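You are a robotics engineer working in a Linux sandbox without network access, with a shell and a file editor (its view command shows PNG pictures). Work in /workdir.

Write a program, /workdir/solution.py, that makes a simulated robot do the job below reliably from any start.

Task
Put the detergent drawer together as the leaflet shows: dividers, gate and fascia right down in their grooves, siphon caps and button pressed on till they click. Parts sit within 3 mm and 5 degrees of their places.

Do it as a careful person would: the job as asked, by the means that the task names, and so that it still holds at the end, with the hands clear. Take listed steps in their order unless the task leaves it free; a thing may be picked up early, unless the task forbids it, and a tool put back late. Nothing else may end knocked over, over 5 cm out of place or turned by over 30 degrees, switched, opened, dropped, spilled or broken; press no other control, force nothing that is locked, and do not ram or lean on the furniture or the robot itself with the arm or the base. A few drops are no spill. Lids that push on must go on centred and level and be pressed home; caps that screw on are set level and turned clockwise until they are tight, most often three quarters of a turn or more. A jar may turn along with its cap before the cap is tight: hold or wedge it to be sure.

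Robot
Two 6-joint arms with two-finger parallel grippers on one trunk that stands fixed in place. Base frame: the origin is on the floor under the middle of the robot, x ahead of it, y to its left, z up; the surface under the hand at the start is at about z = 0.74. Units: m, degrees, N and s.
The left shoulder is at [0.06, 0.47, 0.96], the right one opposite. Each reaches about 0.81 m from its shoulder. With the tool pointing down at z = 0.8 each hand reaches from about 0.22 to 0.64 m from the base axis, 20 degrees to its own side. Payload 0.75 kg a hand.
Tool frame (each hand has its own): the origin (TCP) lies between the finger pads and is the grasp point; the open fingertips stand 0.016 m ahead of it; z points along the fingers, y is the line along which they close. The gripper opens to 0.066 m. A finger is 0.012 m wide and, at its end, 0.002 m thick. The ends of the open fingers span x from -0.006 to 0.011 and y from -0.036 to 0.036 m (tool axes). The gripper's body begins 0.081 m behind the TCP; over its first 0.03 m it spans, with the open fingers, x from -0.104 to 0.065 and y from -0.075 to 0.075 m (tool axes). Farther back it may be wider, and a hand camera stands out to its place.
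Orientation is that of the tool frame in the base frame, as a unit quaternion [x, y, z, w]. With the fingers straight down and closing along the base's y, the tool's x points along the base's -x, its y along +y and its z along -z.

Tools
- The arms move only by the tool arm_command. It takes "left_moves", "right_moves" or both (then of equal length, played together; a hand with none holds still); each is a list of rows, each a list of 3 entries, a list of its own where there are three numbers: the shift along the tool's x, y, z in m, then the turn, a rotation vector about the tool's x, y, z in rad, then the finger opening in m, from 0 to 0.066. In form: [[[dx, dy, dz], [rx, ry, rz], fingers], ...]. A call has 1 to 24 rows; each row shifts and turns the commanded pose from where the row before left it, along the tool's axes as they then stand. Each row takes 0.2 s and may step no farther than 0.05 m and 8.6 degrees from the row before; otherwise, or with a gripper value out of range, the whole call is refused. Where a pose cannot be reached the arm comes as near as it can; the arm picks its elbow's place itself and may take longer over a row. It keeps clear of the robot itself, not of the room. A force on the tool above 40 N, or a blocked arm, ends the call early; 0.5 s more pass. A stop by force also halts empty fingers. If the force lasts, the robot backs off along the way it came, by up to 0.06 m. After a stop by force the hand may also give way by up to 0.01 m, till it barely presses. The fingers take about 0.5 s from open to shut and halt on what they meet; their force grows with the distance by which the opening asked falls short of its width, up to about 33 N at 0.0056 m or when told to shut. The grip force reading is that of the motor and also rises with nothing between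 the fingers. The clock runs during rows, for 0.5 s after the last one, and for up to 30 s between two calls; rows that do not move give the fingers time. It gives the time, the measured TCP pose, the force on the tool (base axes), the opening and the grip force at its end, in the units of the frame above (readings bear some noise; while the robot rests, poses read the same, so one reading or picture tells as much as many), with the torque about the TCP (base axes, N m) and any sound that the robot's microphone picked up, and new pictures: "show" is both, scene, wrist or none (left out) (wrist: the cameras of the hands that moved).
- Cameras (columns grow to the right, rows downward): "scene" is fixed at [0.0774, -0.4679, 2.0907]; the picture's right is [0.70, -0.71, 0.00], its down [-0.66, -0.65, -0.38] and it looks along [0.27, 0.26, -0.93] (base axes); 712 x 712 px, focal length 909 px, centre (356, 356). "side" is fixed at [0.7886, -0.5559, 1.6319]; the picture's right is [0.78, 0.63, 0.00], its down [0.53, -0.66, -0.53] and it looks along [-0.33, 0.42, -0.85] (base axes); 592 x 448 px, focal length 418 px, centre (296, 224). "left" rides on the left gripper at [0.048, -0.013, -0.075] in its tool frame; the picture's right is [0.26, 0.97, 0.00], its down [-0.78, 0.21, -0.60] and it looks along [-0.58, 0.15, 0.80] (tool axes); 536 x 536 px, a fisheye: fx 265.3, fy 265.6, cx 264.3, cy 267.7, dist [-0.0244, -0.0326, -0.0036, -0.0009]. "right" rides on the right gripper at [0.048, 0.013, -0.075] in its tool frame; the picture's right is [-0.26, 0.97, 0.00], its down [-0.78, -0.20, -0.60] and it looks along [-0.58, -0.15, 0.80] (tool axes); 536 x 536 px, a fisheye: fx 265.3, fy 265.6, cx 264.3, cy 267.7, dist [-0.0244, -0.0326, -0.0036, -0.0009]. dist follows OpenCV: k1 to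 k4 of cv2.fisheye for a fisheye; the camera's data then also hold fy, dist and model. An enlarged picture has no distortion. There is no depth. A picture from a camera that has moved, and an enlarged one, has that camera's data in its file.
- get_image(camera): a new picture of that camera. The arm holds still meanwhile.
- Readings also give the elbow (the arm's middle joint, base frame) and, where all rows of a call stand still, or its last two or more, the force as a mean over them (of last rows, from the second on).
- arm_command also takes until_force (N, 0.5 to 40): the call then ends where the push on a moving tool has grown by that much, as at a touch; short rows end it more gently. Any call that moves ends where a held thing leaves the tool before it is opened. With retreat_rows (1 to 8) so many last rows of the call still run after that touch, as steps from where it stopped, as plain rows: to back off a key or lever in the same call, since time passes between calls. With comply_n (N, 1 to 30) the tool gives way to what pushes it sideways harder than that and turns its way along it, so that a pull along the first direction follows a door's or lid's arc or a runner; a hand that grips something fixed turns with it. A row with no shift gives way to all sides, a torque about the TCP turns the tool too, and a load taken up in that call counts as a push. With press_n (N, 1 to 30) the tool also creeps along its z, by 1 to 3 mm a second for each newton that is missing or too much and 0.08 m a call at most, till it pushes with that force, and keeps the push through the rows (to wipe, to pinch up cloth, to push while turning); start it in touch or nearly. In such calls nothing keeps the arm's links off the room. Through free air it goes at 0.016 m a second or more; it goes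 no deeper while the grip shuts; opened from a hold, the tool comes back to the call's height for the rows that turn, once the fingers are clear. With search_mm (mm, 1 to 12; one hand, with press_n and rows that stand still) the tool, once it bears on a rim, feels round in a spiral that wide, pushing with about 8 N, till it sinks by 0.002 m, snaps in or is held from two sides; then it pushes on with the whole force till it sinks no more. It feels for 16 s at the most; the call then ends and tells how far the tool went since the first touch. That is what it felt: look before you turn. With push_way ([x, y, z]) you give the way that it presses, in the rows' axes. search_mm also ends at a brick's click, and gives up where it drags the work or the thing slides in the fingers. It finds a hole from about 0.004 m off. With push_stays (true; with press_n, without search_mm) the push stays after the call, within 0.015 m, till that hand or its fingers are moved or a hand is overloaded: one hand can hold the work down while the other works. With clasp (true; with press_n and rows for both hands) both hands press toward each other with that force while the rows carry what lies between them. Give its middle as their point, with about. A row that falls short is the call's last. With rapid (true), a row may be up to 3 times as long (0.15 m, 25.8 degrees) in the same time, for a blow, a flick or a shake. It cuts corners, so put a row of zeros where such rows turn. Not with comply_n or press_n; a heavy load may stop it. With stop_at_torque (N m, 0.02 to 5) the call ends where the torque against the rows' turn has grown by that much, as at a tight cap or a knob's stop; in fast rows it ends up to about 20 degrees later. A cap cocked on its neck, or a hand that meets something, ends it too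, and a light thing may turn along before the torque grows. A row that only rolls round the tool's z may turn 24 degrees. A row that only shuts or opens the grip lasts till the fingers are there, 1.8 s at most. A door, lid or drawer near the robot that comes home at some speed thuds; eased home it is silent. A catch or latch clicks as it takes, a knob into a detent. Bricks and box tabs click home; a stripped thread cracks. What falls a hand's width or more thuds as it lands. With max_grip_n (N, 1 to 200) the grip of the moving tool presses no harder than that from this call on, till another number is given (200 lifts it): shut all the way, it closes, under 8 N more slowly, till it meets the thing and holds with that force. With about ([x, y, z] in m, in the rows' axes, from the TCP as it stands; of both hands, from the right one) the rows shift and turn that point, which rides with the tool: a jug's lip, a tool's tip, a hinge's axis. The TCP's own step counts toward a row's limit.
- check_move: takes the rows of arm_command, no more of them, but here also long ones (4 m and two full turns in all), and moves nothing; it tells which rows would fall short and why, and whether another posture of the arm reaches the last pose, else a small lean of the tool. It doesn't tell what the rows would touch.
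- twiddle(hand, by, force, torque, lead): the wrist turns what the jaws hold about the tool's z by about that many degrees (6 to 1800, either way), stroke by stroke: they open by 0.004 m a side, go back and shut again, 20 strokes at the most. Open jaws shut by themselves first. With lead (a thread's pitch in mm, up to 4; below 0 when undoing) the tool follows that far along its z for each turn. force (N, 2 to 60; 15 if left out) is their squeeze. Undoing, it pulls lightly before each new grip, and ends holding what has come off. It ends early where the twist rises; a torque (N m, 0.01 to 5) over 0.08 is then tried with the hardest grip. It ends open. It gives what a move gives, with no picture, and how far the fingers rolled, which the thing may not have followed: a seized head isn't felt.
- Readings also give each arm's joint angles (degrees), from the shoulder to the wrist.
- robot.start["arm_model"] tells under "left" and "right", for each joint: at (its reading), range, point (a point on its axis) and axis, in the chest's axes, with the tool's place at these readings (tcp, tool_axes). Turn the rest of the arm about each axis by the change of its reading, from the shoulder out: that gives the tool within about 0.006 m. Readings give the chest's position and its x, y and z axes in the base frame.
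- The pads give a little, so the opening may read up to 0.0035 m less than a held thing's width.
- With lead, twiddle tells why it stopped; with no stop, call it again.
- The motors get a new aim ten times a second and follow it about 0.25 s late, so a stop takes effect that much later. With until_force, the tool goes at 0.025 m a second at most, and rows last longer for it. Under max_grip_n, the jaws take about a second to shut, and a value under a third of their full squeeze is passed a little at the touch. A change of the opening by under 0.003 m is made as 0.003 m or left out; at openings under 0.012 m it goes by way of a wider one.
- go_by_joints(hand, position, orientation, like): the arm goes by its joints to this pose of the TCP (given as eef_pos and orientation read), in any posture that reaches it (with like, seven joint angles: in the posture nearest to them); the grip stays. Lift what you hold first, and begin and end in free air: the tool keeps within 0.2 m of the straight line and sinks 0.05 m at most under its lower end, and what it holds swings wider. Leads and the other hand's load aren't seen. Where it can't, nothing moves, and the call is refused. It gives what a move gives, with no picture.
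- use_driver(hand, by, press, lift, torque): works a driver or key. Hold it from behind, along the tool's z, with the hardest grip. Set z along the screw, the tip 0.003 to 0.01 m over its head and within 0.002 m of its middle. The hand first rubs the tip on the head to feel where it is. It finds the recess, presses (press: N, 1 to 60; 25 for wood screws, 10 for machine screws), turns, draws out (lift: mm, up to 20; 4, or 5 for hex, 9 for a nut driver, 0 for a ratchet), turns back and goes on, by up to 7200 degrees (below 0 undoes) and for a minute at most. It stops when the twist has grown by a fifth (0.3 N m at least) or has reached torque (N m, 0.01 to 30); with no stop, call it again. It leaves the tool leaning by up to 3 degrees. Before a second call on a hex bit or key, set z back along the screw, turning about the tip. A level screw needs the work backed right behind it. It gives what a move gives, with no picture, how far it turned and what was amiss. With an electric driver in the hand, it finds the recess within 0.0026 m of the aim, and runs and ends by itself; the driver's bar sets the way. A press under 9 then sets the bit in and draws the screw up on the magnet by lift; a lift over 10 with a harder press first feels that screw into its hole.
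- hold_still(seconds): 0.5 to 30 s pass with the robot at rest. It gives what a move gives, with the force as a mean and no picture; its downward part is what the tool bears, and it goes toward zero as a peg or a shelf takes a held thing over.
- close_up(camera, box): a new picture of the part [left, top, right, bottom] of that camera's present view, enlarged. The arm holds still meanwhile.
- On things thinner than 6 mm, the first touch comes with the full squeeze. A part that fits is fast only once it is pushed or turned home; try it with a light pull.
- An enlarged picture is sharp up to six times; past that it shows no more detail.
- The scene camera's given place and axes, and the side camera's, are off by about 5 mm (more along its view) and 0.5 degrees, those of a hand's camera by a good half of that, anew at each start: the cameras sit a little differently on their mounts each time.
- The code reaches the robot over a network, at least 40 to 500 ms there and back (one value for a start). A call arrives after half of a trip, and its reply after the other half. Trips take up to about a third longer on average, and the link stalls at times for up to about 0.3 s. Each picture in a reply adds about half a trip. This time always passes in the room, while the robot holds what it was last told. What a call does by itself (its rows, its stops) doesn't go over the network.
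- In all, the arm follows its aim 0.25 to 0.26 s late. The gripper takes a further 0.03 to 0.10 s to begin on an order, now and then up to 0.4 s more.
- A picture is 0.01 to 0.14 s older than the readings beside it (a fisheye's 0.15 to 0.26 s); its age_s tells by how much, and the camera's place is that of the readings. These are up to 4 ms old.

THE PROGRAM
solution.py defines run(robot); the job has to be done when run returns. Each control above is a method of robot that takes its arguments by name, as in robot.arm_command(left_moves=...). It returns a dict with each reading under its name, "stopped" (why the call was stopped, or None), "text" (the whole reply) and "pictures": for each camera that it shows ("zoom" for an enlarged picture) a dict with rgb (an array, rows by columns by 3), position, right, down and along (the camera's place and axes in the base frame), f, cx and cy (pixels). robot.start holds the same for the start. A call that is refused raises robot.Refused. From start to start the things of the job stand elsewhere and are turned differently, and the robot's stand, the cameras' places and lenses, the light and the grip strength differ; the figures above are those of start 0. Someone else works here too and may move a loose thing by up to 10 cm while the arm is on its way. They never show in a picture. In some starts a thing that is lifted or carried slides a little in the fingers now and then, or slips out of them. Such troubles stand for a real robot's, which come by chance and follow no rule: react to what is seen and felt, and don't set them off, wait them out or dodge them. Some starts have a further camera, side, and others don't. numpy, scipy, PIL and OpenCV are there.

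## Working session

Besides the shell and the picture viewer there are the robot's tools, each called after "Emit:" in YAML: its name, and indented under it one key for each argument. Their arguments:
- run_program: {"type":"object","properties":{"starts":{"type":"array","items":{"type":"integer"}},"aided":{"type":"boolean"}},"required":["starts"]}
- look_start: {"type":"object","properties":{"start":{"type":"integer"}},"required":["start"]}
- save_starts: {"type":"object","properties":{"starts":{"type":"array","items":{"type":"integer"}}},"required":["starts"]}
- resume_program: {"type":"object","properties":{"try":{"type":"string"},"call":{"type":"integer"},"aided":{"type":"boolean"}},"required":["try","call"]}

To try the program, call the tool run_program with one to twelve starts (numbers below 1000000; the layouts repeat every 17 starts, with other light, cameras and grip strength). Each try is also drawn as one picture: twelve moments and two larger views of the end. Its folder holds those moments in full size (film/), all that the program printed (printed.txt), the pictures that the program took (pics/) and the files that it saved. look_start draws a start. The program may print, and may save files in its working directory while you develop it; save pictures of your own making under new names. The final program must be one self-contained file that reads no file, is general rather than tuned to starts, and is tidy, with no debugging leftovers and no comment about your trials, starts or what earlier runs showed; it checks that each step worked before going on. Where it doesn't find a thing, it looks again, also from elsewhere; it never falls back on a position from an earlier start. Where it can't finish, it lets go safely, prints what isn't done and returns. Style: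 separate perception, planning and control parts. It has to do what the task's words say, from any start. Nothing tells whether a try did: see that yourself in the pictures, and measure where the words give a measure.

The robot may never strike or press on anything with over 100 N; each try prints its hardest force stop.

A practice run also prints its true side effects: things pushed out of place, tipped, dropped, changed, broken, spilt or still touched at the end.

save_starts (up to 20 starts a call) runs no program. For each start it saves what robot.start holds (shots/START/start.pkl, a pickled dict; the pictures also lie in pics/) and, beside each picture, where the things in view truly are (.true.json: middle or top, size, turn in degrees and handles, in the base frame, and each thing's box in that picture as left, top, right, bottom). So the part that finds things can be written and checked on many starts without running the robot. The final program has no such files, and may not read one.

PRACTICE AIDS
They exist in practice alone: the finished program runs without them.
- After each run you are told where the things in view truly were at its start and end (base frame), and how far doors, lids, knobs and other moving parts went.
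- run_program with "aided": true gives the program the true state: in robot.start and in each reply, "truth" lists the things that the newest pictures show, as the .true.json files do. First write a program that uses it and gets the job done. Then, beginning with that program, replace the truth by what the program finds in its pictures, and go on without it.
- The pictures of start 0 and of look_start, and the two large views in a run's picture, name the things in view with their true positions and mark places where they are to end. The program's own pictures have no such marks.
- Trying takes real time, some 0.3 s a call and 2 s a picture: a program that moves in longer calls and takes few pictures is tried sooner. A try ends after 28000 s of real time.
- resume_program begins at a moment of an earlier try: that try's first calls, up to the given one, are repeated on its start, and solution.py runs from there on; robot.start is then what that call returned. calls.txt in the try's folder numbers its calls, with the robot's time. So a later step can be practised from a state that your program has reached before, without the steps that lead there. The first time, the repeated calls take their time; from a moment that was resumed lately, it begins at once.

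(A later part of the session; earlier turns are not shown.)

```bash
cd /workdir; cat src/30_edges.py src/60_arm.py
```

```text
# ======================================================================================
# Perception: fitting shapes to the edges in pictures
# ======================================================================================

TONES = ("other", "white", "blue", "green", "orange", "grey", "wood", "peg", "hole", "robot", "finger")
TONE = {name: i for i, name in enumerate(TONES)}
LIGHTNESS = np.array([0.33, 0.95, 0.45, 0.40, 0.50, np.nan, 0.62, 0.33, np.nan, np.nan, 0.05])


class Frame:
    """A pose relative to a parent frame (or the room), with how well it is known."""

    def __init__(self, T, parent=None, spread=None):
        self.T, self.parent = T.copy(), parent
        self.expected, self.information = None, None
        if spread is not None:
            self.expect(spread)

    def expect(self, spread, T=None):
        """Lets fits move the frame; spread is in mm and degrees along its own axes."""
        if T is not None:
            self.T = T.copy()
        sigma = np.asarray(spread, float) * MM_DEG
        self.expected, self.information = self.T.copy(), np.diag(sigma ** -2.0)

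    def world(self):
        return self.T if self.parent is None else self.parent.world() @ self.T

    def chain(self):
        return [self] + (self.parent.chain() if self.parent else [])


class Body:
    """Solids that ride on a frame."""

    def __init__(self, solids, frame):
        self.solids, self.frame = solids, frame

    def middle(self):
        return apply(self.frame.world(), self.solids[0].centre)


class View:
    """One undistorted picture, and the frame of the camera that took it."""

    def __init__(self, picture, frame):
        self.frame, self.f = frame, picture["f"]
        self.centre = np.array([picture["cx"], picture["cy"]]) - 0.5
        self.rgb = picture["rgb"]
        self.image = cv2.GaussianBlur(self.rgb.astype(np.float32), (0, 0), 0.7)
        self.size = np.array(self.rgb.shape[1::-1])
        self.blockers = []

    def project(self, points):
        local = apply(inverse(self.frame.world()), points)
        return local[..., :2] / np.maximum(local[..., 2:], 1e-3) * self.f + self.centre

    def rays(self, pixels):
        plane = (np.asarray(pixels, float) - self.centre) / self.f
        local = np.concatenate([plane, np.ones(plane.shape[:-1] + (1,))], -1)
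        return unit(local) @ self.frame.world()[:3, :3].T

    def contains(self, pixels, margin=2):
        return ((pixels >= margin) & (pixels <= self.size - 1 - margin)).all(-1)

    def clip(self, ends, T):
        """The parts of straight lines, given by their ends in the frame T, that lie in the picture."""
        x, y, z = np.moveaxis(apply(inverse(self.frame.world()) @ T, ends), -1, 0)
        low, high = (4 - self.centre) / self.f, (self.size - 5 - self.centre) / self.f
        a, b = np.stack([z - 0.02, x - low[0] * z, high[0] * z - x, y - low[1] * z, high[1] * z - y]).transpose(2, 0, 1)
        crossing = a / np.where(a == b, 1, a - b)
        shares = np.c_[np.where(a < 0, crossing, 0).max(0), np.where(b < 0, crossing, 1).min(0)]
        inside = (shares[:, 0] < shares[:, 1]) & ((a >= 0) | (b >= 0)).all(0)
        return (ends[:, :1] + shares[..., None] * (ends[:, 1:] - ends[:, :1]))[inside]

    def sample(self, pixels, image=None):
        image = self.image if image is None else image
        grid = pixels.reshape(len(pixels), -1, 2).astype(np.float32)
        values = cv2.remap(image, grid[..., 0], grid[..., 1], cv2.INTER_LINEAR,
                           borderMode=cv2.BORDER_REPLICATE)
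        return values.reshape(pixels.shape[:-1] + image.shape[2:])


def cast(bodies, origin, rays):
    """What each ray meets first: distance, tone, surface normal and the body's index."""
    depth = np.full(len(rays), np.inf)
    tone, owner = np.zeros(len(rays), int), np.full(len(rays), -1)
    normal = np.tile(Z, (len(rays), 1))
    for index, body in enumerate(bodies):
        T = body.frame.world()
        local_origin, local_rays = apply(inverse(T), origin), rays @ T[:3, :3]
        for solid in body.solids:
            towards = solid.centre - local_origin
            slack = towards @ towards - solid.radius ** 2
            close = np.flatnonzero(local_rays @ towards >= np.sqrt(slack) if slack > 0
                                   else np.ones(len(rays), bool))
            if not len(close):
                continue
            t, face = solid.cast(local_origin, local_rays[close])
            nearer = t < depth[close]
            hit = close[nearer]
            depth[hit], tone[hit], owner[hit] = t[nearer], TONE[solid.tone], index
            normal[hit] = solid.normals[face[nearer]] @ T[:3, :3].T
    return depth, tone, normal, owner


def tone_match(tone, colours, lenient=True):
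    """How well colours (..., 3) suit the tones of their rows, from 0 to 1; glare washes them out."""
    r, g, b = np.moveaxis(colours + 6.0, -1, 0)
    blue = ramp(b / r, 1.05, 1.4)
    green = ramp(g / np.maximum(r, b), 1.08, 1.3)
    orange = ramp(r / g, 1.5, 1.8) * ramp(r / b, 2.4, 3.2)
    plain = 1 - np.maximum(np.maximum(blue, green), orange)
    pale = ramp(b / r, 0.55, 0.75)
    glare = lenient * ramp(colours.max(-1), 205, 230)
    by_tone = {"blue": np.maximum(blue, glare * ramp(b / r, 0.98, 1.08)),
               "green": np.maximum(green, glare * ramp(g / np.maximum(r, b), 1.0, 1.1)),
               "orange": np.maximum(orange, glare * ramp(r / g, 1.03, 1.12) * ramp(r / b, 1.25, 1.5)),
               "grey": plain * pale,
               "white": plain * (0.3 + 0.7 * pale) * ramp(g, 35, 70),
               "wood": plain * (1 - ramp(b / r, 0.72, 0.9))}
    match = np.ones(r.shape)
    for name, value in by_tone.items():
        rows = tone == TONE[name]
        match[rows] = value[rows]
    return match


class Edges:
    """Points on the edges of a body that a view should show, and what the view has there."""

    def __init__(self, view, body, bodies, spacing, reach):
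        self.view, self.body = view, body
        self._choose_points(spacing)
        if len(self.points):
            self._keep_visible([b for b in bodies if b is not body] + view.blockers, reach)
        if len(self.points):
            self._read_profiles(reach)

    def _choose_points(self, spacing):
        view, T = self.view, self.body.frame.world()
        eye = apply(inverse(T), view.frame.world()[:3, 3])
        ends = []
        for solid in self.body.solids:
            facing = (solid.normals @ eye > solid.offsets)[solid.edge_faces]
            pair = solid.normals[solid.edge_faces]
            sharp = (pair[:, 0] * pair[:, 1]).sum(1) < 0.85
            ends.append(solid.corners[solid.edges[(facing[:, 0] != facing[:, 1]) | (facing.all(1) & sharp)]])
        ends = view.clip(np.concatenate(ends), T)
        pixels = view.project(apply(T, ends))
        length = norm(pixels[:, 1] - pixels[:, 0], axis=1)
        counts = np.round(np.where(length > 2.5, np.maximum(length / spacing, 1), 0)).astype(int)
        edge = np.repeat(np.arange(len(ends)), counts)
        share = (np.arange(len(edge)) - np.repeat(np.cumsum(counts) - counts, counts) + 0.5) / counts[edge]
        near, far = apply(inverse(view.frame.world()) @ T, ends[edge])[..., 2].T
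        along = ends[edge, 1] - ends[edge, 0]
        self.points = ends[edge, 0] + along * (share * near / (share * near + (1 - share) * far))[:, None]
        self.along = unit(along)
        self.weight = np.minimum(length[edge] / counts[edge] / spacing, 1.0)
        self.pixels = view.project(apply(T, self.points))
        tangent = unit(pixels[edge, 1] - pixels[edge, 0])
        self.normal = np.c_[-tangent[:, 1], tangent[:, 0]]

    def _keep(self, rows):
        for name in ("points", "along", "pixels", "normal", "weight"):
            setattr(self, name, getattr(self, name)[rows])

    def _keep_visible(self, others, reach):
        view, count = self.view, len(self.points)
        eye = view.frame.world()[:3, 3]
        distance = norm(apply(self.body.frame.world(), self.points) - eye, axis=1)
        sides = np.concatenate([self.pixels - 0.25 * self.normal, self.pixels + 0.25 * self.normal])
        depth, tone, normal, owner = (a.reshape((2, count) + a.shape[1:]) for a in
                                      cast([self.body] + others, eye, view.rays(sides)))
        slack = np.maximum(0.4 * MM, 3 * distance / view.f)
        seen = (depth > distance - slack).all(0) & (owner == 0).any(0)
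        step = (depth.max(0) > distance + 3 * slack)
        crease = (normal[0] * normal[1]).sum(1) < 0.85
        keep = seen & (step | crease | (tone[0] != tone[1])) & (tone != TONE["robot"]).all(0)
        shade = LIGHTNESS[tone] * (0.6 + 0.4 * np.clip(normal[..., 2], 0, 1))
        contrast = np.nan_to_num(np.log(shade[1] / shade[0]))
        self._keep(keep)
        self.tones = tone[:, keep]
        self.polarity = np.where(np.abs(contrast) > 0.4, np.sign(contrast), 0)[keep]
        outline = self.tones[0] != self.tones[1]
        self.weight = self.weight * np.where(outline, 1.0, 0.5)
        self.outline = outline

    def _read_profiles(self, reach):
        view = self.view
        self.pitch = max(1.0, reach / 16)
        image = view.image if self.pitch < 1.5 else cv2.GaussianBlur(view.image, (0, 0), 0.5 * self.pitch)
        count = int(np.ceil(reach / self.pitch)) + 2
        offsets = np.arange(-count, count + 1) * self.pitch
        line = self.pixels[:, None] + offsets[:, None] * self.normal[:, None]
        tangent = np.c_[self.normal[:, 1], -self.normal[:, 0]][:, None] * 1.5 * self.pitch
        back, middle, ahead = (view.sample(line + k * tangent, image) for k in (-1, 0, 1))
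        colours = (back + middle + ahead) / 3
        level = colours.mean(2)
        scale = 25.0 + (level[:, 1:-3] + level[:, 3:-1]) / 2
        change = (colours[:, 3:-1] - colours[:, 1:-3]) / scale[..., None]
        lengthwise = norm((ahead - back)[:, 2:-2], axis=2) / scale / 1.5
        strength = np.maximum(norm(change, axis=2) - 1.5 * lengthwise, 0)
        wrong_way = change.sum(2) * self.polarity[:, None] < 0
        suits = 1.0
        for side, near, beyond in ((0, colours[:, :-4], colours[:, 4:]), (1, colours[:, 4:], colours[:, :-4])):
            unblurred = np.maximum(near + 0.3 * (near - beyond), 0.4 * near)
            suits = suits * np.maximum(tone_match(self.tones[side], near), tone_match(self.tones[side], unblurred, False))
            vivid = np.isin(self.tones[side], [TONE[t] for t in ("blue", "green", "orange")]) & self.outline
            suits *= 1 - 0.8 * vivid[:, None] * tone_match(self.tones[side], beyond, False) ** 2 * (self.pitch > 1.5)
            wrong_way[vivid] = False
        slope = norm(colours[:, 3:-1] - colours[:, 1:-3], axis=2)
        left, centre, right = slope[:, :-2], slope[:, 1:-1], slope[:, 2:]
        peak = (centre > left) & (centre >= right)
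        fine = 0.5 * (left - right) / np.minimum(left - 2 * centre + right, -1e-6)
        quality = strength ** 2 / (strength ** 2 + 0.12 ** 2) * (0.1 + 0.9 * suits)
        quality = (quality * np.where(wrong_way, 0.1, 1) * view.contains(line[:, 2:-2]))[:, 1:-1] * peak
        best = np.argsort(-quality, axis=1)[:, :5]
        self.quality = np.take_along_axis(quality, best, 1)
        self.found = np.take_along_axis(offsets[3:-3] + self.pitch * np.clip(fine, -0.5, 0.5), best, 1)

    def offsets(self, T=None):
        """How far the points now lie, along their normals, from where they were laid out."""
        T = self.body.frame.world() if T is None else T
        return ((self.view.project(apply(T, self.points)) - self.pixels) * self.normal).sum(1)

    def pull(self, sigma):
        """For each point: how far its edge is away in pixels, and how much that is to be trusted."""
        miss = self.found - self.offsets()[:, None]
        belief = self.quality * np.exp(-0.5 * (miss / sigma) ** 2)
        total = belief.sum(1) + 1e-9
        return (belief * miss).sum(1) / total, self.weight * total / (total + 0.15)

    def support(self, sigma=1.0):
        """For each point, from 0 to 1, how clearly the picture has an edge right there."""
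        miss = self.found - self.offsets()[:, None]
        return (self.quality * np.exp(-0.5 * (miss / sigma) ** 2)).max(1)

    def jacobian(self, frame):
        """Change of the offsets with a nudge of the frame."""
        sign = (frame in self.body.frame.chain()) - (frame in self.view.frame.chain())
        if not sign:
            return np.zeros((len(self.points), 6))
        camera, F = self.view.frame.world(), frame.world()
        world = apply(self.body.frame.world(), self.points)
        local = apply(inverse(camera), world)
        depth = np.maximum(local[:, 2:], 1e-3)
        gradient = np.c_[self.normal, -(self.normal * local[:, :2]).sum(1, keepdims=True) / depth]
        gradient = (gradient * self.view.f / depth) @ camera[:3, :3].T @ F[:3, :3]
        return sign * np.c_[gradient, np.cross(apply(inverse(F), world), gradient)]


def lay_out(views, targets, others, spacing, reach):
    """Edges of all targets in all views; reach is in metres at the target."""
    result = []
    for view, body in itertools.product(views, targets):
        distance = norm(body.middle() - view.frame.world()[:3, 3])
        pixels = float(np.clip(reach * view.f / distance, 4, 110))
        edges = Edges(view, body, dict.fromkeys([*targets, *others]), spacing, pixels)
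        if len(edges.points):
            edges.reach = pixels
            result.append(edges)
    return result


def improve(groups, frames, pulls):
    """One Gauss-Newton step of the frames; pulls holds each group's misses and their weights."""
    size = 6 * len(frames)
    information, gradient = np.zeros((size, size)), np.zeros(size)
    for edges, (miss, weight) in zip(groups, pulls):
        J = np.hstack([edges.jacobian(frame) for frame in frames])
        information += (J * weight[:, None]).T @ J
        gradient += J.T @ (weight * miss)
    for k, frame in enumerate(frames):
        block = slice(6 * k, 6 * k + 6)
        information[block, block] += frame.information
        gradient[block] -= frame.information @ difference(frame.expected, frame.T)
    for frame, step in zip(frames, np.linalg.solve(information, gradient).reshape(-1, 6)):
        frame.T = nudged(frame.T, step)
    return information


def settle(groups, frames, shares):
    """Draws the edges onto what was found, over a shrinking range."""
    for share in shares:
        pulls = []
        for edges in groups:
            sigma = max(share * edges.reach, 0.9 * edges.pitch)
            miss, trust = edges.pull(sigma)
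            pulls.append((miss, trust / (sigma ** 2 * max(1.0, trust.sum() / 60))))
        information = improve(groups, frames, pulls)
    return information


def sweep(view, groups, reach, roll, count=3):
    """The best few shifts, turns and scalings in the picture of all these edges together."""
    pixels, normal, weight = (np.concatenate([getattr(g, name) for g in groups]) for name in ("pixels", "normal", "weight"))
    centre, chosen = pixels.mean(0), slice(None, None, len(pixels) // 250 + 1)
    pixels, normal, weight = pixels[chosen] - centre, normal[chosen], weight[chosen]
    cell = max(reach / 30, 2.0)
    span, size = int(reach / cell) + 1, np.percentile(norm(pixels, axis=1), 80)
    small = cv2.resize(np.log(view.image + 25), None, fx=1 / cell, fy=1 / cell, interpolation=cv2.INTER_AREA)
    across, down = (cv2.Sobel(small, cv2.CV_32F, k, 1 - k) / 4 for k in (1, 0))
    maps = np.array([norm(across * np.cos(a) + down * np.sin(a), axis=2) for a in np.arange(8) * np.pi / 8])
    maps = np.maximum(maps - np.roll(maps, 4, 0), 0)
    maps = ndimage.gaussian_filter(maps / (maps + 0.15), (0, 0.8, 0.8))
    margin = 2 * span + 2
    maps = np.pad(maps, ((0, 0), (margin, margin), (margin, margin)), constant_values=maps.mean())
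    turns = int(np.radians(roll) * size / cell / 2)
    found = []
    for angle, scale in itertools.product(np.arange(-turns, turns + 1) * 2 * cell / size, (0.95, 1, 1.05)):
        M = scale * np.array([[np.cos(angle), -np.sin(angle)], [np.sin(angle), np.cos(angle)]])
        cells = np.round((pixels @ M.T + centre + 0.5) / cell - 0.5).astype(int) + margin - span
        cells = np.clip(cells, 0, np.array(maps.shape[:0:-1]) - 2 * span - 1)
        bins = np.round((np.arctan2(normal[:, 1], normal[:, 0]) + angle) * 8 / np.pi).astype(int) % 8
        total = sum(w * maps[k, y:y + 2 * span + 1, x:x + 2 * span + 1] for (x, y), k, w in zip(cells, bins, weight))
        for _ in range(count):
            _, best, _, at = cv2.minMaxLoc(total)
            cv2.circle(total, at, 3, 0.0, -1)
            found.append((best, M, (np.array(at) - span) * cell))
    kept = []
    for _, M, shift in sorted(found, key=lambda match: -match[0]):
        if len(kept) < count and all(norm(shift - s) + size * norm(M - N, 2) > 4 * cell for N, s in kept):
            kept.append((M, shift))
    return [[((g.pixels - centre) @ (M - np.eye(2)).T + shift) for g in groups] for M, shift in kept], cell


def search(view, targets, frames, others, reach, roll):
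    """Like fit, for edges that may lie far off: up to reach (m at the targets) and roll (degrees)."""
    groups = lay_out([view], targets, others, 11, 0)
    start, best = [frame.T for frame in frames], None
    if not groups:
        return
    distance = np.median([norm(g.body.middle() - view.frame.world()[:3, 3]) for g in groups])
    matches, cell = sweep(view, groups, min(reach * view.f / distance, 250), roll)
    for moves in matches:
        for frame, T in zip(frames, start):
            frame.T = T
        for _ in range(4):
            improve(groups, frames, [((move * g.normal).sum(1) - g.offsets(), g.weight / (4 * cell) ** 2)
                                     for g, move in zip(groups, moves)])
        outcome = fit([view], targets, frames, others, 3 * cell * distance / view.f, 0.002)
        merit = sum(outcome.merit(target) for target in targets)
        if best is None or merit > best[0]:
            best = merit, [frame.T for frame in frames]
    for frame, T in zip(frames, best[1]):
        frame.T = T


def fit(views, targets, frames, others=(), reach=0.004, finest=0.0011):
    """Moves the frames till the targets' edges lie on those of the views, coarse to fine."""
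    reaches = [reach]
    while reaches[-1] > finest:
        reaches.append(reaches[-1] / 2.5)
    for r in reaches:
        groups = lay_out(views, targets, others, 7 if r == reaches[-1] else 11, r)
        information = settle(groups, frames, (0.5, 0.5, 0.4, 0.3, 0.25, 0.2, 0.15, 0.15))
    return Fit(groups, frames, information)


class Fit:
    """The outcome of a fit."""

    def __init__(self, groups, frames, information):
        self.groups, self.frames = groups, frames
        self.covariance = np.linalg.inv(information)

    def _tally(self, body, chosen):
        rows = [(g.weight * chosen(g), g.support(1.2 * g.pitch)) for g in self.groups if g.body is body]
        return sum(weight.sum() for weight, _ in rows), sum(weight @ support for weight, support in rows)

    def amount(self, body):
        return self._tally(body, lambda edges: 1)[0]

    def score(self, body, chosen=lambda edges: 1):
        """The share of the body's expected edges, or of some chosen ones, that the pictures bear out."""
        amount, met = self._tally(body, chosen)
        return met / (amount + 3)

    def merit(self, body):
        """Edges borne out less edges missed: for choosing between rival poses."""
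        return (self.score(body) - 0.22) * (self.amount(body) + 3)

    def spread(self, frame):
        k = 6 * self.frames.index(frame)
        return np.sqrt(np.diag(self.covariance)[k:k + 6]) / MM_DEG
# ======================================================================================
# Control: one arm
# ======================================================================================

class Arm:
    """Moves one tool to true poses, through its calibration and against its joints' friction."""

    def __init__(self, robot, side):
        self.robot, self.side = robot, side
        start, model = robot.start, robot.start["arm_model"][side]
        self.kinematics = Kinematics(model, np.array(start["chest position"]))
        reading = pose(start[side + "_eef_pos"], Rotation.from_matrix(np.transpose(model["tool_axes"])).as_matrix())
        self.q = self.kinematics.solve(reading)
        self.calibration = Calibration(self.kinematics, self.q)
        self.frame = Frame(reading)
        self.camera = HandCamera(robot, side, self.frame, reading)
        self.command, self.anchored, self.reply = reading, False, start
        self.opening = self.width = min(start[side + "_width"], WIDEST)
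        self.holds, self.held_width, self.sounds, self.trim = None, 0.0, "", np.zeros(6)
        inward = rot(Z, -92 if side == "left" else 92)
        self.rest = pose(self.kinematics.shoulder + inward @ (0.25, 0, 0.11), inward @ DOWN)

    def tool(self):
        return self.frame.T

    def force(self):
        return np.array(self.reply.get(self.side + "_mean force", self.reply[self.side + "_wrist_force"]))

    def take_reading(self, reading):
        self.q = self.kinematics.solve(reading)
        self.calibration.move_to(self.q)
        self.frame.T = self.calibration.true_pose(self.q)

    def reading_for(self, T):
        return self.kinematics.forward(self.calibration.joints_for(T))

    def _read(self, reply):
        self.reply, self.width = reply, reply[self.side + "_width"]
        self.sounds += " ".join(line for line in reply["text"].splitlines() if line.startswith("heard"))
        if "heard" in reply["text"]: note("SOUND", [l for l in reply["text"].splitlines() if "heard" in l])  #DEV
        R = Rotation.from_quat(reply[self.side + "_orientation"]).as_matrix()
        self.take_reading(pose(reply[self.side + "_eef_pos"], R))

    def _call(self, rows, **options):
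        """Plays rows, and raises Trouble unless they ran to their end."""
        self._read(self.robot.arm_command(**{self.side + "_moves": rows}, **options))
        if self.reply["stopped"] or "out of reach" in self.reply["text"]:
            note("STOPPED", self.side, self.reply["stopped"], self.force(), [l for l in self.reply["text"].splitlines() if "reach" in l])  #DEV
            self.command, self.anchored = self.kinematics.forward(self.q), False
            raise Trouble("the %s arm was stopped: %s" % (self.side, self.reply["stopped"] or "out of reach"))

    def has(self, width):
        """Whether the shut fingers hold something about that wide."""
        return max(0.0007, width - 0.0045) < self.width < width + 0.003

    def send(self, commands, **options):
        """Takes the commanded pose through these poses, one a row as far as their steps allow."""
        rows, ends = [], [self.command]
        for goal in commands:
            start = ends[-1]
            distance, angle = gap(start, goal)
            count = int(max(distance / 0.048, angle / 8.3)) + 1
            for k in range(count):
                end = between(start, goal, (k + 1) / count)
                step = np.round(difference(ends[-1], end), 4)
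                rows.append([step[:3].tolist(), step[3:].tolist(), self.opening])
                ends.append(nudged(ends[-1], step))
        for first in range(0, len(rows), 24):
            self.command = ends[min(first + 24, len(rows))]
            self._call(rows[first:first + 24], **options)

    def grip(self, opening):
        self.opening = float(np.clip(opening, 0, WIDEST))
        self.send([self.command] * 2)

    def softness(self, q):
        """For each joint: how far it sags from its command, and how far friction makes it trail."""
        T, points, _ = self.kinematics.links(q)
        lever = norm((0.6 * points[3] + 0.4 * T[:3, 3] - points[0])[:2])
        return (np.radians([0, 2.5 * lever - 0.2, 0.5, 0, 0.05, 0]),
                np.radians([0.12, 1.3 * lever + 0.08, 0.4, 0.15, 0.15, 0.05]))

    def anchor(self):
        """Gives the arm its present pose as an absolute command, from which rows can be counted."""
        T = self.kinematics.forward(self.q - self.softness(self.q)[0])
        self._read(self.robot.go_by_joints(hand=self.side, position=T[:3, 3].tolist(),
                                           orientation=Rotation.from_matrix(T[:3, :3]).as_quat().tolist(),
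                                           like=self.reply[self.side + "_joint angles"]))
        self.command, self.anchored = T, True

    def follow(self, path, ease=True):
        """Goes through joint postures, one a row, and then eases the strain on the joints."""
        path = np.array(path)
        if self.kinematics.slack(path).min() < min(1.5, self.kinematics.slack(self.q) - 1):
            raise Trouble("the %s arm cannot go that way" % self.side)
        ways = np.clip(np.diff(np.vstack([self.q, path]), axis=0) * len(path) / np.radians(0.06), -1, 1)
        strained = [(self.q, 0.7 * ways[0]), *zip(path, ways)]
        if ease:
            strained += [strained[-1]] * 2 + [(path[-1], 0)]
        commands = []
        for q, way in strained:
            sag, drag = self.softness(q)
            commands.append(self.kinematics.forward(q - sag + way * drag))
        self.send(commands)

    def line(self, goal, speed=0.06, ease=True):
        """Takes the tool along a straight line, at about this speed."""
        start = self.tool()
        distance, angle = gap(start, goal)
        count = int(max(distance, np.radians(angle) * 0.25) / (0.2 * speed)) + 1
        path = [self.calibration.joints_for(between(start, goal, (k + 1) / count)) for k in range(count)]
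        self.follow(path, ease)

    def aim(self, goal, way, point, gain, back=0.012):
        """Backs off, comes onto the goal along a way, and trims the next try by the miss of a point of the tool."""
        target = turned(shifted(goal, self.trim[:3]), exp_rot(self.trim[3:]), apply(goal, point) + self.trim[:3])
        distances = np.r_[back, np.linspace(back, 0, int(back / 0.003) + 1)]
        self.follow([self.calibration.joints_for(shifted(target, -d * way)) for d in distances], ease=False)
        miss = np.r_[apply(goal, point) - apply(self.tool(), point), log_rot(goal[:3, :3] @ self.tool()[:3, :3].T)]
        note("  aim", miss / MM_DEG, self.force())  #DEV
        self.trim = np.clip(self.trim + gain * miss, -6 * MM_DEG * (1, 1, 1, 0.3, 0.3, 0.3), 6 * MM_DEG * (1, 1, 1, 0.3, 0.3, 0.3))

    def advance(self, shift, speed=0.01, **options):
        """Goes on by a shift, leaving the strain in the joints as it is."""
        shift = self.reading_for(shifted(self.tool(), shift))[:3, 3] - self.reading_for(self.tool())[:3, 3]
        count = int(norm(shift) / (0.2 * speed)) + 1
        self.send([shifted(self.command, shift * (k + 1) / count) for k in range(count)], **options)

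    def press(self, force, seconds):
        """Pushes straight down with this force."""
        way = self.reading_for(shifted(self.tool(), -0.01 * Z))[:3, 3] - self.reading_for(self.tool())[:3, 3]
        self.anchored = False
        self.send([self.command] * int(seconds / 0.2), press_n=force,
                  push_way=unit(way @ self.command[:3, :3]).tolist())
```

```bash
cd /workdir; cat src/05_dev.py src/27_gripper.py src/35_calibration.py src/40_cameras.py; cat tools/n.sh tools/rs.sh tools/v.sh tools/ln.sh tools/mk.sh; cat tools/dev.py
```

```text
import pickle as _pickle, time as _time  #DEV
np.set_printoptions(precision=2, suppress=True, linewidth=200)  #DEV
_dev = dict(n=0, calls=0, f=None, on=False, t=0)  #DEV
def note(*words):  #DEV
    if _dev['on']:  #DEV
        _dev['f'] = _dev['f'] or open('notes.txt', 'w')  #DEV
        print('[%d %ds]' % (_dev['calls'], _dev['t']), *words, file=_dev['f'], flush=True)  #DEV
def show(views, outcome, arm, seen):  #DEV
    if not _dev['on']: return  #DEV
    _dev['n'] += 1  #DEV
    for view, tag in zip(views, ('', 'd', 'e')):  #DEV
        k = 1.5 if view.size[0] < 800 else 1  #DEV
        im = cv2.resize(np.clip(view.rgb[:, :, ::-1], 0, 255).astype(np.uint8), None, fx=k, fy=k, interpolation=cv2.INTER_CUBIC)  #DEV
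        for g in outcome.groups:  #DEV
            for p, q in zip(view.project(apply(g.body.frame.world(), g.points)), g.support(1.2 * g.pitch)) if g.view is view else ():  #DEV
                cv2.circle(im, tuple(int(v) for v in ((p + 0.5) * k - 0.5) * 16), 18, (0, 200, 0) if q > 0.4 else (0, 0, 255), -1, cv2.LINE_AA, 4)  #DEV
        cv2.putText(im, '%d c%d' % (_dev['n'], _dev['calls']), (5, 25), 0, 0.9, (255, 0, 255), 2)  #DEV
        cv2.imwrite('look%03d%s.jpg' % (_dev['n'], tag), im)  #DEV
    _pickle.dump(dict(call=_dev['calls'], things=[(t.name, t.pose(), t.held, t.seated) for t in seen], camera=view.frame.world(), tool=arm and arm.tool(), width=arm and arm.width, f=view.f, centre=view.centre), open('look%03d.pkl' % _dev['n'], 'wb'))  #DEV
    note('look', _dev['n'], arm and difference(arm.frame.expected, arm.frame.T) / MM_DEG, ' '.join('%s:%.2f' % (t.name[:5], t.score) for t in seen if outcome.amount(t) > 8))  #DEV
class Log:  #DEV
    def __init__(s, robot):  #DEV
        s.r = robot; s.start = robot.start; s.Refused = robot.Refused; s.f = open('log.pkl', 'wb'); _dev['on'] = True  #DEV
        s.dump('start', {}, robot.start)  #DEV
    def dump(s, name, kw, r):  #DEV
        d = dict(r); d['pictures'] = {k: {a: b for a, b in v.items() if a != 'rgb'} for k, v in r.get('pictures', {}).items()}  #DEV
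        _pickle.dump((name, kw, d, _time.time()), s.f); s.f.flush(); _dev['t'] = r.get('time', _dev['t'])  #DEV
    def __getattr__(s, name):  #DEV
        def f(**kw):  #DEV
            r = getattr(s.r, name)(**kw); _dev['calls'] += 1; s.dump(name, kw, r)  #DEV
            return r  #DEV
        return f  #DEV
def checkpoint(job, label='', **extra):  #DEV
    if not _dev['on']: return  #DEV
    class P(_pickle.Pickler):  #DEV
        def persistent_id(s, o):  #DEV
            if isinstance(o, Log): return ('robot', 0)  #DEV
            if isinstance(o, type) and globals().get(o.__name__) is o and o.__module__ == Log.__module__: return ('class', o.__name__)  #DEV
            if isinstance(o, Kind): return ('kind', [k for k, v in KINDS.items() if v is o][0])  #DEV
            if isinstance(o, list):  #DEV
                for k, v in KINDS.items():  #DEV
                    if v.solids is o: return ('solids', k)  #DEV
    with open('state%03d.pkl' % _dev['calls'], 'wb') as f: P(f, 2).dump((job, extra, _dev['calls'], _dev['n']))  #DEV
    note('checkpoint', label)  #DEV
def restore(robot, path):  #DEV
    class U(_pickle.Unpickler):  #DEV
        def persistent_load(s, p):  #DEV
            return robot if p[0] == 'robot' else globals()[p[1]] if p[0] == 'class' else KINDS[p[1]] if p[0] == 'kind' else KINDS[p[1]].solids  #DEV
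    job, extra, _dev['calls'], _dev['n'] = U(open(path, 'rb')).load()  #DEV
    return job, extra  #DEV
# ======================================================================================
# The gripper, and the ways it can hold things (millimetres)
# ======================================================================================

WIDEST = 0.066
FINGERTIP = np.array([2.8, 0, 16]) * MM
PADS = np.array([2.8, 0, 9]) * MM
DOWN = np.diag([-1.0, 1.0, -1.0])


def finger_corners(side, half_gap, grown=0.0):
    tip = box((-2.2 - grown, 7.9 + grown), (-grown, 1.65 + grown), (16 + grown,))
    root = box((-22.9 - grown, 20.2 + grown), (5.7 - grown, 27.5 + grown), (-44,))
    return [(x, side * (half_gap + y), z) for x, y, z in tip + root]


def finger_shapes(width):
    """What the fingers hide from the hand's camera."""
    half_gap = max(width / 2 / MM, 0.5) - 0.5
    roots = [box((-25, 27), (side * half_gap, side * (half_gap + 45)), (-65, -41)) for side in (-1, 1)]
    return solids("robot", *(finger_corners(side, half_gap, 0.7) for side in (-1, 1)), *roots)


def lattice(corners, counts):
    """Points on the skin of a warped box, whose corners come in the order that box() gives."""
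    shares = np.stack(np.meshgrid(*(np.linspace(0, 1, n) for n in counts), indexing="ij"), -1).reshape(-1, 3)
    shares = shares[((shares == 0) | (shares == 1)).any(1)]
    weights = [np.where(corner, shares, 1 - shares).prod(1) for corner in itertools.product((0, 1), repeat=3)]
    return np.transpose(weights) @ np.array(corners) * MM


FINGER_POINTS = np.vstack([lattice(finger_corners(side, 0), (19, 5, 2)) for side in (-1, 1)])
FINGER_SIDES = np.repeat([-1.0, 1.0], len(FINGER_POINTS) // 2)
HAND_POINTS = np.vstack([lattice(box((-30, 30), (-62, 62), (-70, -44)), (6, 11, 2)),
                         lattice(box((-35, 45), (-75, 75), (-95, -70)), (7, 13, 2)),
                         lattice(box((45, 66), (-28, 28), (-90, -62)), (3, 6, 3)),
                         lattice(box((-104, -35), (-24, 24), (-135, -88)), (7, 5, 4)),
                         lattice(box((-40, 40), (-40, 40), (-240, -95)), (4, 4, 7))])
HAND_CORNERS = np.array(box((-30, 30), (-62, 0, 62), (-44,)) + box((-35, 45), (-75, 75), (-70,))
                        + box((66, -104), (-26, 26), (-75, -135)) + box((-40, 40), (-40, 40), (-160, -240))
                        + box((3,), (-25, 25), (16, -14))) * MM


def tool_turns(closing, approach, tilts):
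    for tilt, y in itertools.product(tilts, (closing, -closing)):
        z = rot(closing, tilt) @ approach
        yield np.c_[np.cross(y, z), y, z]


def pinches(point, closing, width, inset=8, tilts=np.arange(-45, 46, 7.5), room=13, penalty=0.0):
    """Grips from above whose pads meet at a point, so far in from the fingertips, leaning about the closing line."""
    return [(pose(np.array(point) * MM - R @ (FINGERTIP - Z * inset * MM), R), width * MM, room * MM, penalty, True)
            for R in tool_turns(closing, -Z, tilts)]


def nips(point, closing, width, face, room=13, penalty=1.5, seats=True):
    """Shallow grips on a thing that lies with this face up: the fingertips go no deeper than the point."""
    grips = []
    for R in tool_turns(closing, -face, (0, -30, 30, -37.5, 37.5, -45, 45, -52.5, 52.5)):
        corner = FINGERTIP - 0.005 * X * np.sign(np.round(R[:, 0] @ face, 3))
        grips.append((pose(np.array(point) * MM - R @ corner, R), width * MM, room * MM, penalty, seats))
    return grips


def round_pinches(height, closing, width, inset):
    """Grips from any side on a small thing, and less liked ones for tight spots."""
    tilts = np.arange(-90, 91, 7.5)
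    return (pinches((0, 0, height), closing, width, inset, tilts)
            + pinches((0, 0, height), closing, width, inset - 2, tilts, room=7, penalty=1.2))


ALL_ROUND, BY_15, STEEP = np.arange(-180, 180, 7.5), np.arange(-45, 46, 15), np.arange(30, 61, 5)
PINCHES = {
    "drawer": [pinches((x, 56.5 * s, 38), Y, 3, tilts=BY_15) for x in (-75, 14, 75) for s in (-1, 1)]
              + [pinches((113.5 * s, y, 38), X, 3, tilts=BY_15) for y in (-28, 28) for s in (-1, 1)],
    "long divider": [pinches((x, 0, 35), Y, 3, 9, penalty=0.5 * (x != 14)) for x in (14, -56, 58)]
                    + [nips((x, 1.9 * s, 32), X, 8.6, s * Y, seats=False) for x, s in GROOVES],
    "short divider": [pinches((0, 0, 35), Y, 3, 9), pinches((14, 0, 37), Y, 3, 9, STEEP, penalty=1.5),
                      nips((0, -1.3, 33), X, 53, Y, room=11)],
    "gate": [pinches((0, 0, 42), Y, 3, 9), pinches((4, 0, 45), Y, 3, 9, STEEP, penalty=1.5),
             nips((0, -1.3, 46), X, 22, Y), nips((0, -1.3, 31), X, 53, Y, 11, 2)],
    "cap": [round_pinches(29, Y, 16, 5), pinches((0, 0, 14), Y, 16, 3, (-90, 90), 7, 2),
            pinches((0, 0, 34), Y, 16, 3, np.arange(-90, 91, 15), 7, 2)],
    "cover": [pinches((0, 0, 16), Y, 5.6, 4.5), pinches((0, 0, 17), Y, 5.6, 3.5, penalty=0.3)],
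    "button": [round_pinches(20, Y, 22, 4.5), round_pinches(20, X, 16, 4.5),
               nips((2, 0, 19), Y, 22, X, 8, 2), nips((0, 2, 19), X, 16, Y, 8, 2)],
    "fascia": [pinches((-6, 0, 62), X, 12, 7)]
              + [nips((-5, 58.5 * s, 22), Y, 33, -X, seats=False) for s in (-1, 1)]
              + [nips((1, 62.7 * s, 30), Y, 8.6, X, seats=False) for s in (-1, 1)],
}


class Grips:
    """Tool poses in a thing's frame, the widths they hold, how much wider the fingers come to them,
    how little they are liked, and whether the thing can be put into the drawer with them."""

    def __init__(self, *columns):
        self.columns = columns
        self.poses, self.widths, self.rooms, self.penalties, self.seats = columns

    def __getitem__(self, rows):
        return Grips(*(column[rows] for column in self.columns))

    def __len__(self):
        return len(self.widths)


def gather(grips):
    return Grips(*(np.array(column) for column in zip(*grips)))


GRIPS = {name: gather((twin @ T, *rest) for twin in KINDS[name].twins for family in families for T, *rest in family)
         for name, families in PINCHES.items()}
class Calibration:
    """Learns where a tool truly is, given its readings, from what its camera sees.

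    The error is a sum of joint offsets, offsets fixed in the room and in the tool, a part that
    drifts as the posture changes, and play, which any small move may change.
    """

    STEADY = np.r_[np.radians([1.0, 1.2, 1.5, 3.0, 3.0, 3.0]), [0.012, 0.012, 0.008], np.radians([0.7] * 3),
                   np.full(3, 0.003), np.radians([0.7] * 3)]
    DRIFT = np.r_[np.full(3, 0.0018), np.radians([0.6] * 3)]
    PLAY = np.r_[np.full(3, 0.0006), np.radians([0.3] * 3)]

    def __init__(self, kinematics, q):
        self.kinematics, self.q = kinematics, q
        self.state = np.zeros(30)
        self.covariance = np.diag(np.r_[self.STEADY, self.DRIFT, self.PLAY] ** 2)

    def _fading(self, q):
        way = np.degrees(norm(q - self.q))
        return np.r_[np.ones(18), np.full(6, np.exp(-way / 60)), np.full(6, np.exp(-way / 1.5))]

    def _basis(self, q):
        R = self.kinematics.forward(q)[:3, :3]
        room = np.kron(np.eye(2), R.T)
        J = self.kinematics.jacobian(q)
        return np.hstack([J, room, np.eye(6), room, room])

    def error(self, q):
        return self._basis(q) @ (self.state * self._fading(q))

    def true_pose(self, q):
        return nudged(self.kinematics.forward(q), self.error(q))

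    def joints_for(self, T):
        """The joint readings at which the tool truly stands at T."""
        q = self.kinematics.solve(T)
        for _ in range(5):
            q = self.kinematics.solve(T @ inverse(nudged(np.eye(4), self.error(q))))
        return q

    def move_to(self, q):
        fading = self._fading(q)
        fresh = np.r_[np.zeros(18), self.DRIFT, self.PLAY] ** 2 * (1 - fading ** 2)
        self.state = self.state * fading
        self.covariance = self.covariance * np.outer(fading, fading) + np.diag(fresh)
        self.q = q

    def uncertainty(self):
        A = self._basis(self.q)
        return A @ self.covariance @ A.T

    def learn(self, T, covariance):
        """Takes in a fit of the tool's pose that began from this calibration's own belief."""
        A, prior = self._basis(self.q), self.uncertainty()
        gain = self.covariance @ A.T @ np.linalg.inv(prior)
        self.state = self.state + gain @ (difference(self.kinematics.forward(self.q), T) - A @ self.state)
        self.covariance = self.covariance - 0.97 * gain @ (prior - covariance) @ gain.T
# ======================================================================================
# Perception: cameras
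# ======================================================================================

def camera_pose(picture):
    u, _, vt = np.linalg.svd(np.c_[picture["right"], picture["down"], picture["along"]])
    return pose(picture["position"], u @ vt)


class FixedCamera:
    """A camera in the room; stitches enlarged pictures into one sharp view of a region."""

    def __init__(self, robot, name):
        self.robot, self.name = robot, name
        self.frame = Frame(camera_pose(robot.start["pictures"][name]), spread=(4, 4, 9, 0.4, 0.4, 0.1))

    def view(self, region, zoom=3):
        """A view of the convex region spanned by these points."""
        picture = self.robot.get_image(camera=self.name)["pictures"][self.name]
        whole = View(picture, self.frame)
        wanted = np.zeros(whole.rgb.shape[:2], np.uint8)
        cv2.fillConvexPoly(wanted, cv2.convexHull(np.round(whole.project(region)).astype(np.int32)), 1)
        canvas = cv2.resize(whole.rgb, None, fx=zoom, fy=zoom, interpolation=cv2.INTER_CUBIC).astype(np.float32)
        sharp = dict(f=picture["f"] * zoom, cx=picture["cx"] * zoom, cy=picture["cy"] * zoom)
        width, height = whole.size // zoom + 2
        rows = np.flatnonzero(wanted.any(1))
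        for top in self._starts(rows, height, whole.size[1]):
            columns = np.flatnonzero(wanted[top:top + height].any(0))
            for left in self._starts(columns, width, whole.size[0]):
                part = [int(v) for v in (left, top, left + width, top + height)]
                self._paste(canvas, sharp, self.robot.close_up(camera=self.name, box=part)["pictures"]["zoom"])
        return View(dict(sharp, rgb=canvas), self.frame)

    @staticmethod
    def _starts(indices, size, limit):
        if not len(indices):
            return []
        count = (indices[-1] - indices[0]) // size + 1
        first = (indices[0] + indices[-1] + 1 - count * size) // 2
        return np.clip(first + size * np.arange(count), 0, limit - size)

    @staticmethod
    def _paste(canvas, camera, tile):
        """Lays a tile on the canvas; a tile that is exposed for longer only adds its fine detail."""
        scale = camera["f"] / tile["f"]
        corner = np.array([camera["cx"], camera["cy"]]) - scale * np.array([tile["cx"], tile["cy"]])
        low = np.maximum(np.ceil(corner), 0).astype(int)
        high = np.minimum(corner + scale * np.array(tile["rgb"].shape[1::-1]), canvas.shape[1::-1]).astype(int)
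        warp = np.c_[np.eye(2) * scale, corner - low + (scale - 1) / 2]
        patch = cv2.warpAffine(tile["rgb"].astype(np.float32), warp, tuple(int(v) for v in high - low),
                               flags=cv2.INTER_CUBIC, borderMode=cv2.BORDER_REPLICATE)
        old = canvas[low[1]:high[1], low[0]:high[0]]
        patch = np.maximum(patch, 0) + 1
        gain = np.median((old[::5, ::5] + 1) / patch[::5, ::5], axis=(0, 1))
        if gain.mean() < 1:
            gain = cv2.GaussianBlur(old + 1, (0, 0), 3) / cv2.GaussianBlur(patch, (0, 0), 3)
        old[:] = patch * gain


class HandCamera:
    """The fisheye on a gripper; it is used through its enlarged, undistorted pictures."""

    FIELD = 190

    def __init__(self, robot, side, tool_frame, reading):
        self.robot, self.side = robot, side
        self.lens = robot.start["pictures"][side]
        self.nominal = inverse(reading) @ camera_pose(self.lens)
        self.frame = Frame(self.nominal, tool_frame, spread=(3, 3, 3, 0.35, 0.35, 0.35))

    def _fisheye(self, points):
        local = apply(inverse(self.frame.world()), points)
        angle = np.minimum(np.arctan2(norm(local[:, :2], axis=1), local[:, 2]), 1.2)[:, None]
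        radius = angle * (1 + (self.lens["dist"] * angle ** np.array([2, 4, 6, 8])).sum(1, keepdims=True))
        return unit(local[:, :2]) * radius * self.lens["f"]

    def view(self, points, width):
        """A view that takes in these points as far as it can."""
        pixels = np.clip(self._fisheye(points), -270, 270)
        half = np.clip(np.ptp(pixels, axis=0).max() / 2 + 30, 50, self.FIELD)
        middle = (pixels.min(0) + pixels.max(0)) / 2
        while norm(np.abs(middle) + half) > self.FIELD * np.sqrt(2) + 1:
            middle, half = middle * 0.97, max(half * 0.99, 50)
        middle = middle + (self.lens["cx"], self.lens["cy"])
        part = [int(v) for v in np.clip(np.r_[middle - half, middle + half], 0, 535)]
        picture = self.robot.close_up(camera=self.side, box=part)["pictures"]["zoom"]
        view = View(picture, self.frame)
        view.blockers = [Body(finger_shapes(width), self.frame.parent)]
        return view

    def find_mount(self, views, widths):
        """Places the camera on the tool by the outlines of the fingers in these views."""
        tool, groups = self.frame.parent, []
        for reach in (0.009, 0.005, 0.002, 0.001):
            groups = []
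            for view, width in zip(views, widths):
                view.blockers = []
                fingers = Body(solids("finger", *(finger_corners(side, width / 2 / MM) for side in (-1, 1))), tool)
                for edges in lay_out([view], [fingers], [], 6, reach):
                    edges.weight = edges.weight * edges.outline * (edges.points[:, 2] > -0.02)
                    groups.append(edges)
            settle(groups, [self.frame], (0.5, 0.5, 0.4, 0.3, 0.2, 0.15))
        score = sum((g.weight * g.support(1.5)).sum() for g in groups) / sum(g.weight.sum() for g in groups)
        note("mount", self.side, round(score, 2), difference(self.nominal, self.frame.T) / MM_DEG)  #DEV
        if score < 0.4:
            self.frame.T = self.nominal
        return score >= 0.4
#!/bin/bash
# n.sh RUN FROM TO : condensed notes
awk -v a=${2:-0} -v b=${3:-99999} '{c=substr($1,2)+0; if($1 ~ /^\[[0-9]/){k=(c>=a&&c<=b)} if(k)print}' /workdir/runs/$1/notes.txt | grep -v "${X:-  aim\|find\| look \|in hand\|checkpoint [^t]\|mount\|cap end\|survey}" | sed 's/np.float64//g; s/  */ /g; s/\([0-9]\.[0-9][0-9][0-9]\)[0-9]*/\1/g' | cut -c1-${W:-170}
#!/bin/bash
# rs.sh RUN CALL : build a solution that resumes from a checkpoint
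cat > /workdir/exp/r.py <<F
def run(robot):
    robot=Log(robot);J,ex=restore(robot,'/workdir/runs/$1/state$(printf %03d $2).pkl')
    ${3:-pass}
    J.carry_on()
F
/workdir/tools/mk.sh exp/r.py
#!/bin/bash
# v.sh RUN COLS SIZE n1 n2d ...
cd /workdir; r=$1; c=$2; s=$3; shift 3; rm -f view/a.png; f=""
for n in "$@"; do k=${n%d}; d=""; [ $k != $n ] && d=d; f="$f $(printf runs/$r/look%03d$d.jpg $k)"; done
python3 tools/mont.py view/a.png $c $s $f
#!/bin/bash
# ln.sh RUN call... : look numbers for calls
r=$1; shift; for c in "$@"; do grep "^\[$c .* look" /workdir/runs/$r/notes.txt | head -1 | awk '{printf "%s ",$4}'; done
#!/bin/bash
# dev build: src + experiment
cd /workdir; for f in src/*.py $1; do cat $f; echo; echo; done > solution.py; python3 -c "import ast;ast.parse(open('solution.py').read())"
import glob, json, os, sys, pickle
import numpy as np, cv2
np.set_printoptions(precision=3,suppress=True,linewidth=170)
def load_src(upto='99'):
    g={'__name__':'sol'}
    for f in sorted(glob.glob('/workdir/src/*.py')):
        if os.path.basename(f)[:2]<=upto: exec(compile(open(f).read(),f,'exec'),g)
    g.pop('__name__');return g
def pic(path):
    d=json.load(open(path[:-4]+'.json'));d['rgb']=cv2.imread(path)[:,:,::-1].copy();d['path']=path
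    return d
def campose(p):
    T=np.eye(4);R=np.c_[p['right'],p['down'],p['along']];u,_,v=np.linalg.svd(R);T[:3,:3]=u@v;T[:3,3]=p['position'];return T
def draw(view,groups,scale=1,crop=None):
    im=cv2.resize(view.rgb[:,:,::-1],None,fx=scale,fy=scale,interpolation=cv2.INTER_CUBIC)
    for g in groups:
        if g.view is not view: continue
        T=g.body.frame.world();px=view.project(g.points@T[:3,:3].T+T[:3,3]);s=g.support(1.2*g.pitch)
        for p,q in zip(px,s):
            c=(0,200,0) if q>0.4 else (0,0,255)
            cv2.circle(im,tuple(int(v) for v in ((p+0.5)*scale-0.5)*16),int(16*max(1,scale*0.6)),c,-1,cv2.LINE_AA,4)
    return im
def readlog(run):
    out=[];f=open(run+'/log.pkl','rb')
    while True:
        try: out.append(pickle.load(f))
        except EOFError: return out
sys.path.insert(0,'/workdir/tools')
from mont import mont
def looks(run,detail=False):
    """yield (n, record, picture) for each stored look"""
    L=readlog(run);files=sorted(glob.glob(run+'/pics/*_zoom.png'),key=lambda f:int(os.path.basename(f).split('_')[0]))
    off=len(open(run+'/calls.txt').readlines())-(len(L)-1);zooms=[i+off for i,e in enumerate(L) if e[0]=='close_up'];files=files[-len(zooms):]
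    for f in sorted(glob.glob(run+'/look*.pkl')):
        d=pickle.load(open(f,'rb'));two=os.path.exists(f[:-4]+'d.jpg')
        if d['call'] in zooms and len(files)==len(zooms) and (two or not detail): yield int(f[-7:-4]),d,files[zooms.index(d['call'])-(two and not detail)]
class Replay:
    """fake robot that hands out the stored pictures of a run from a call on"""
    Refused=KeyError
    def __init__(s,run,call):
        s.L=readlog(run);s.i=call;s.start=s.L[0][2]
        zf=sorted(glob.glob(run+'/pics/*_zoom.png'),key=lambda f:int(os.path.basename(f).split('_')[0]))
        sf=sorted(glob.glob(run+'/pics/*_scene.png'),key=lambda f:int(os.path.basename(f).split('_')[0]))
        zi=[i for i,e in enumerate(s.L) if e[0]=='close_up'];si=[i for i,e in enumerate(s.L) if e[0]=='get_image']
        s.files=dict(zip(zi[::-1],zf[::-1]));s.files.update(zip(si[::-1],sf[::-1]));s.surveys=si
    def nxt(s,name,key):
        s.i+=1
        while s.L[s.i][0]!=name: s.i+=1
        r=dict(s.L[s.i][2]);p=dict(r['pictures'][key]);p['rgb']=cv2.imread(s.files[s.i])[:,:,::-1].copy();r['pictures']={key:p};return r
    def get_image(s,camera): return s.nxt('get_image',camera)
    def close_up(s,camera,box): return s.nxt('close_up','zoom')
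def state(G,run,call):
    class R:
        Refused=KeyError
    return G['restore'](R(),'/workdir/runs/%s/state%03d.pkl'%(run,call))
```

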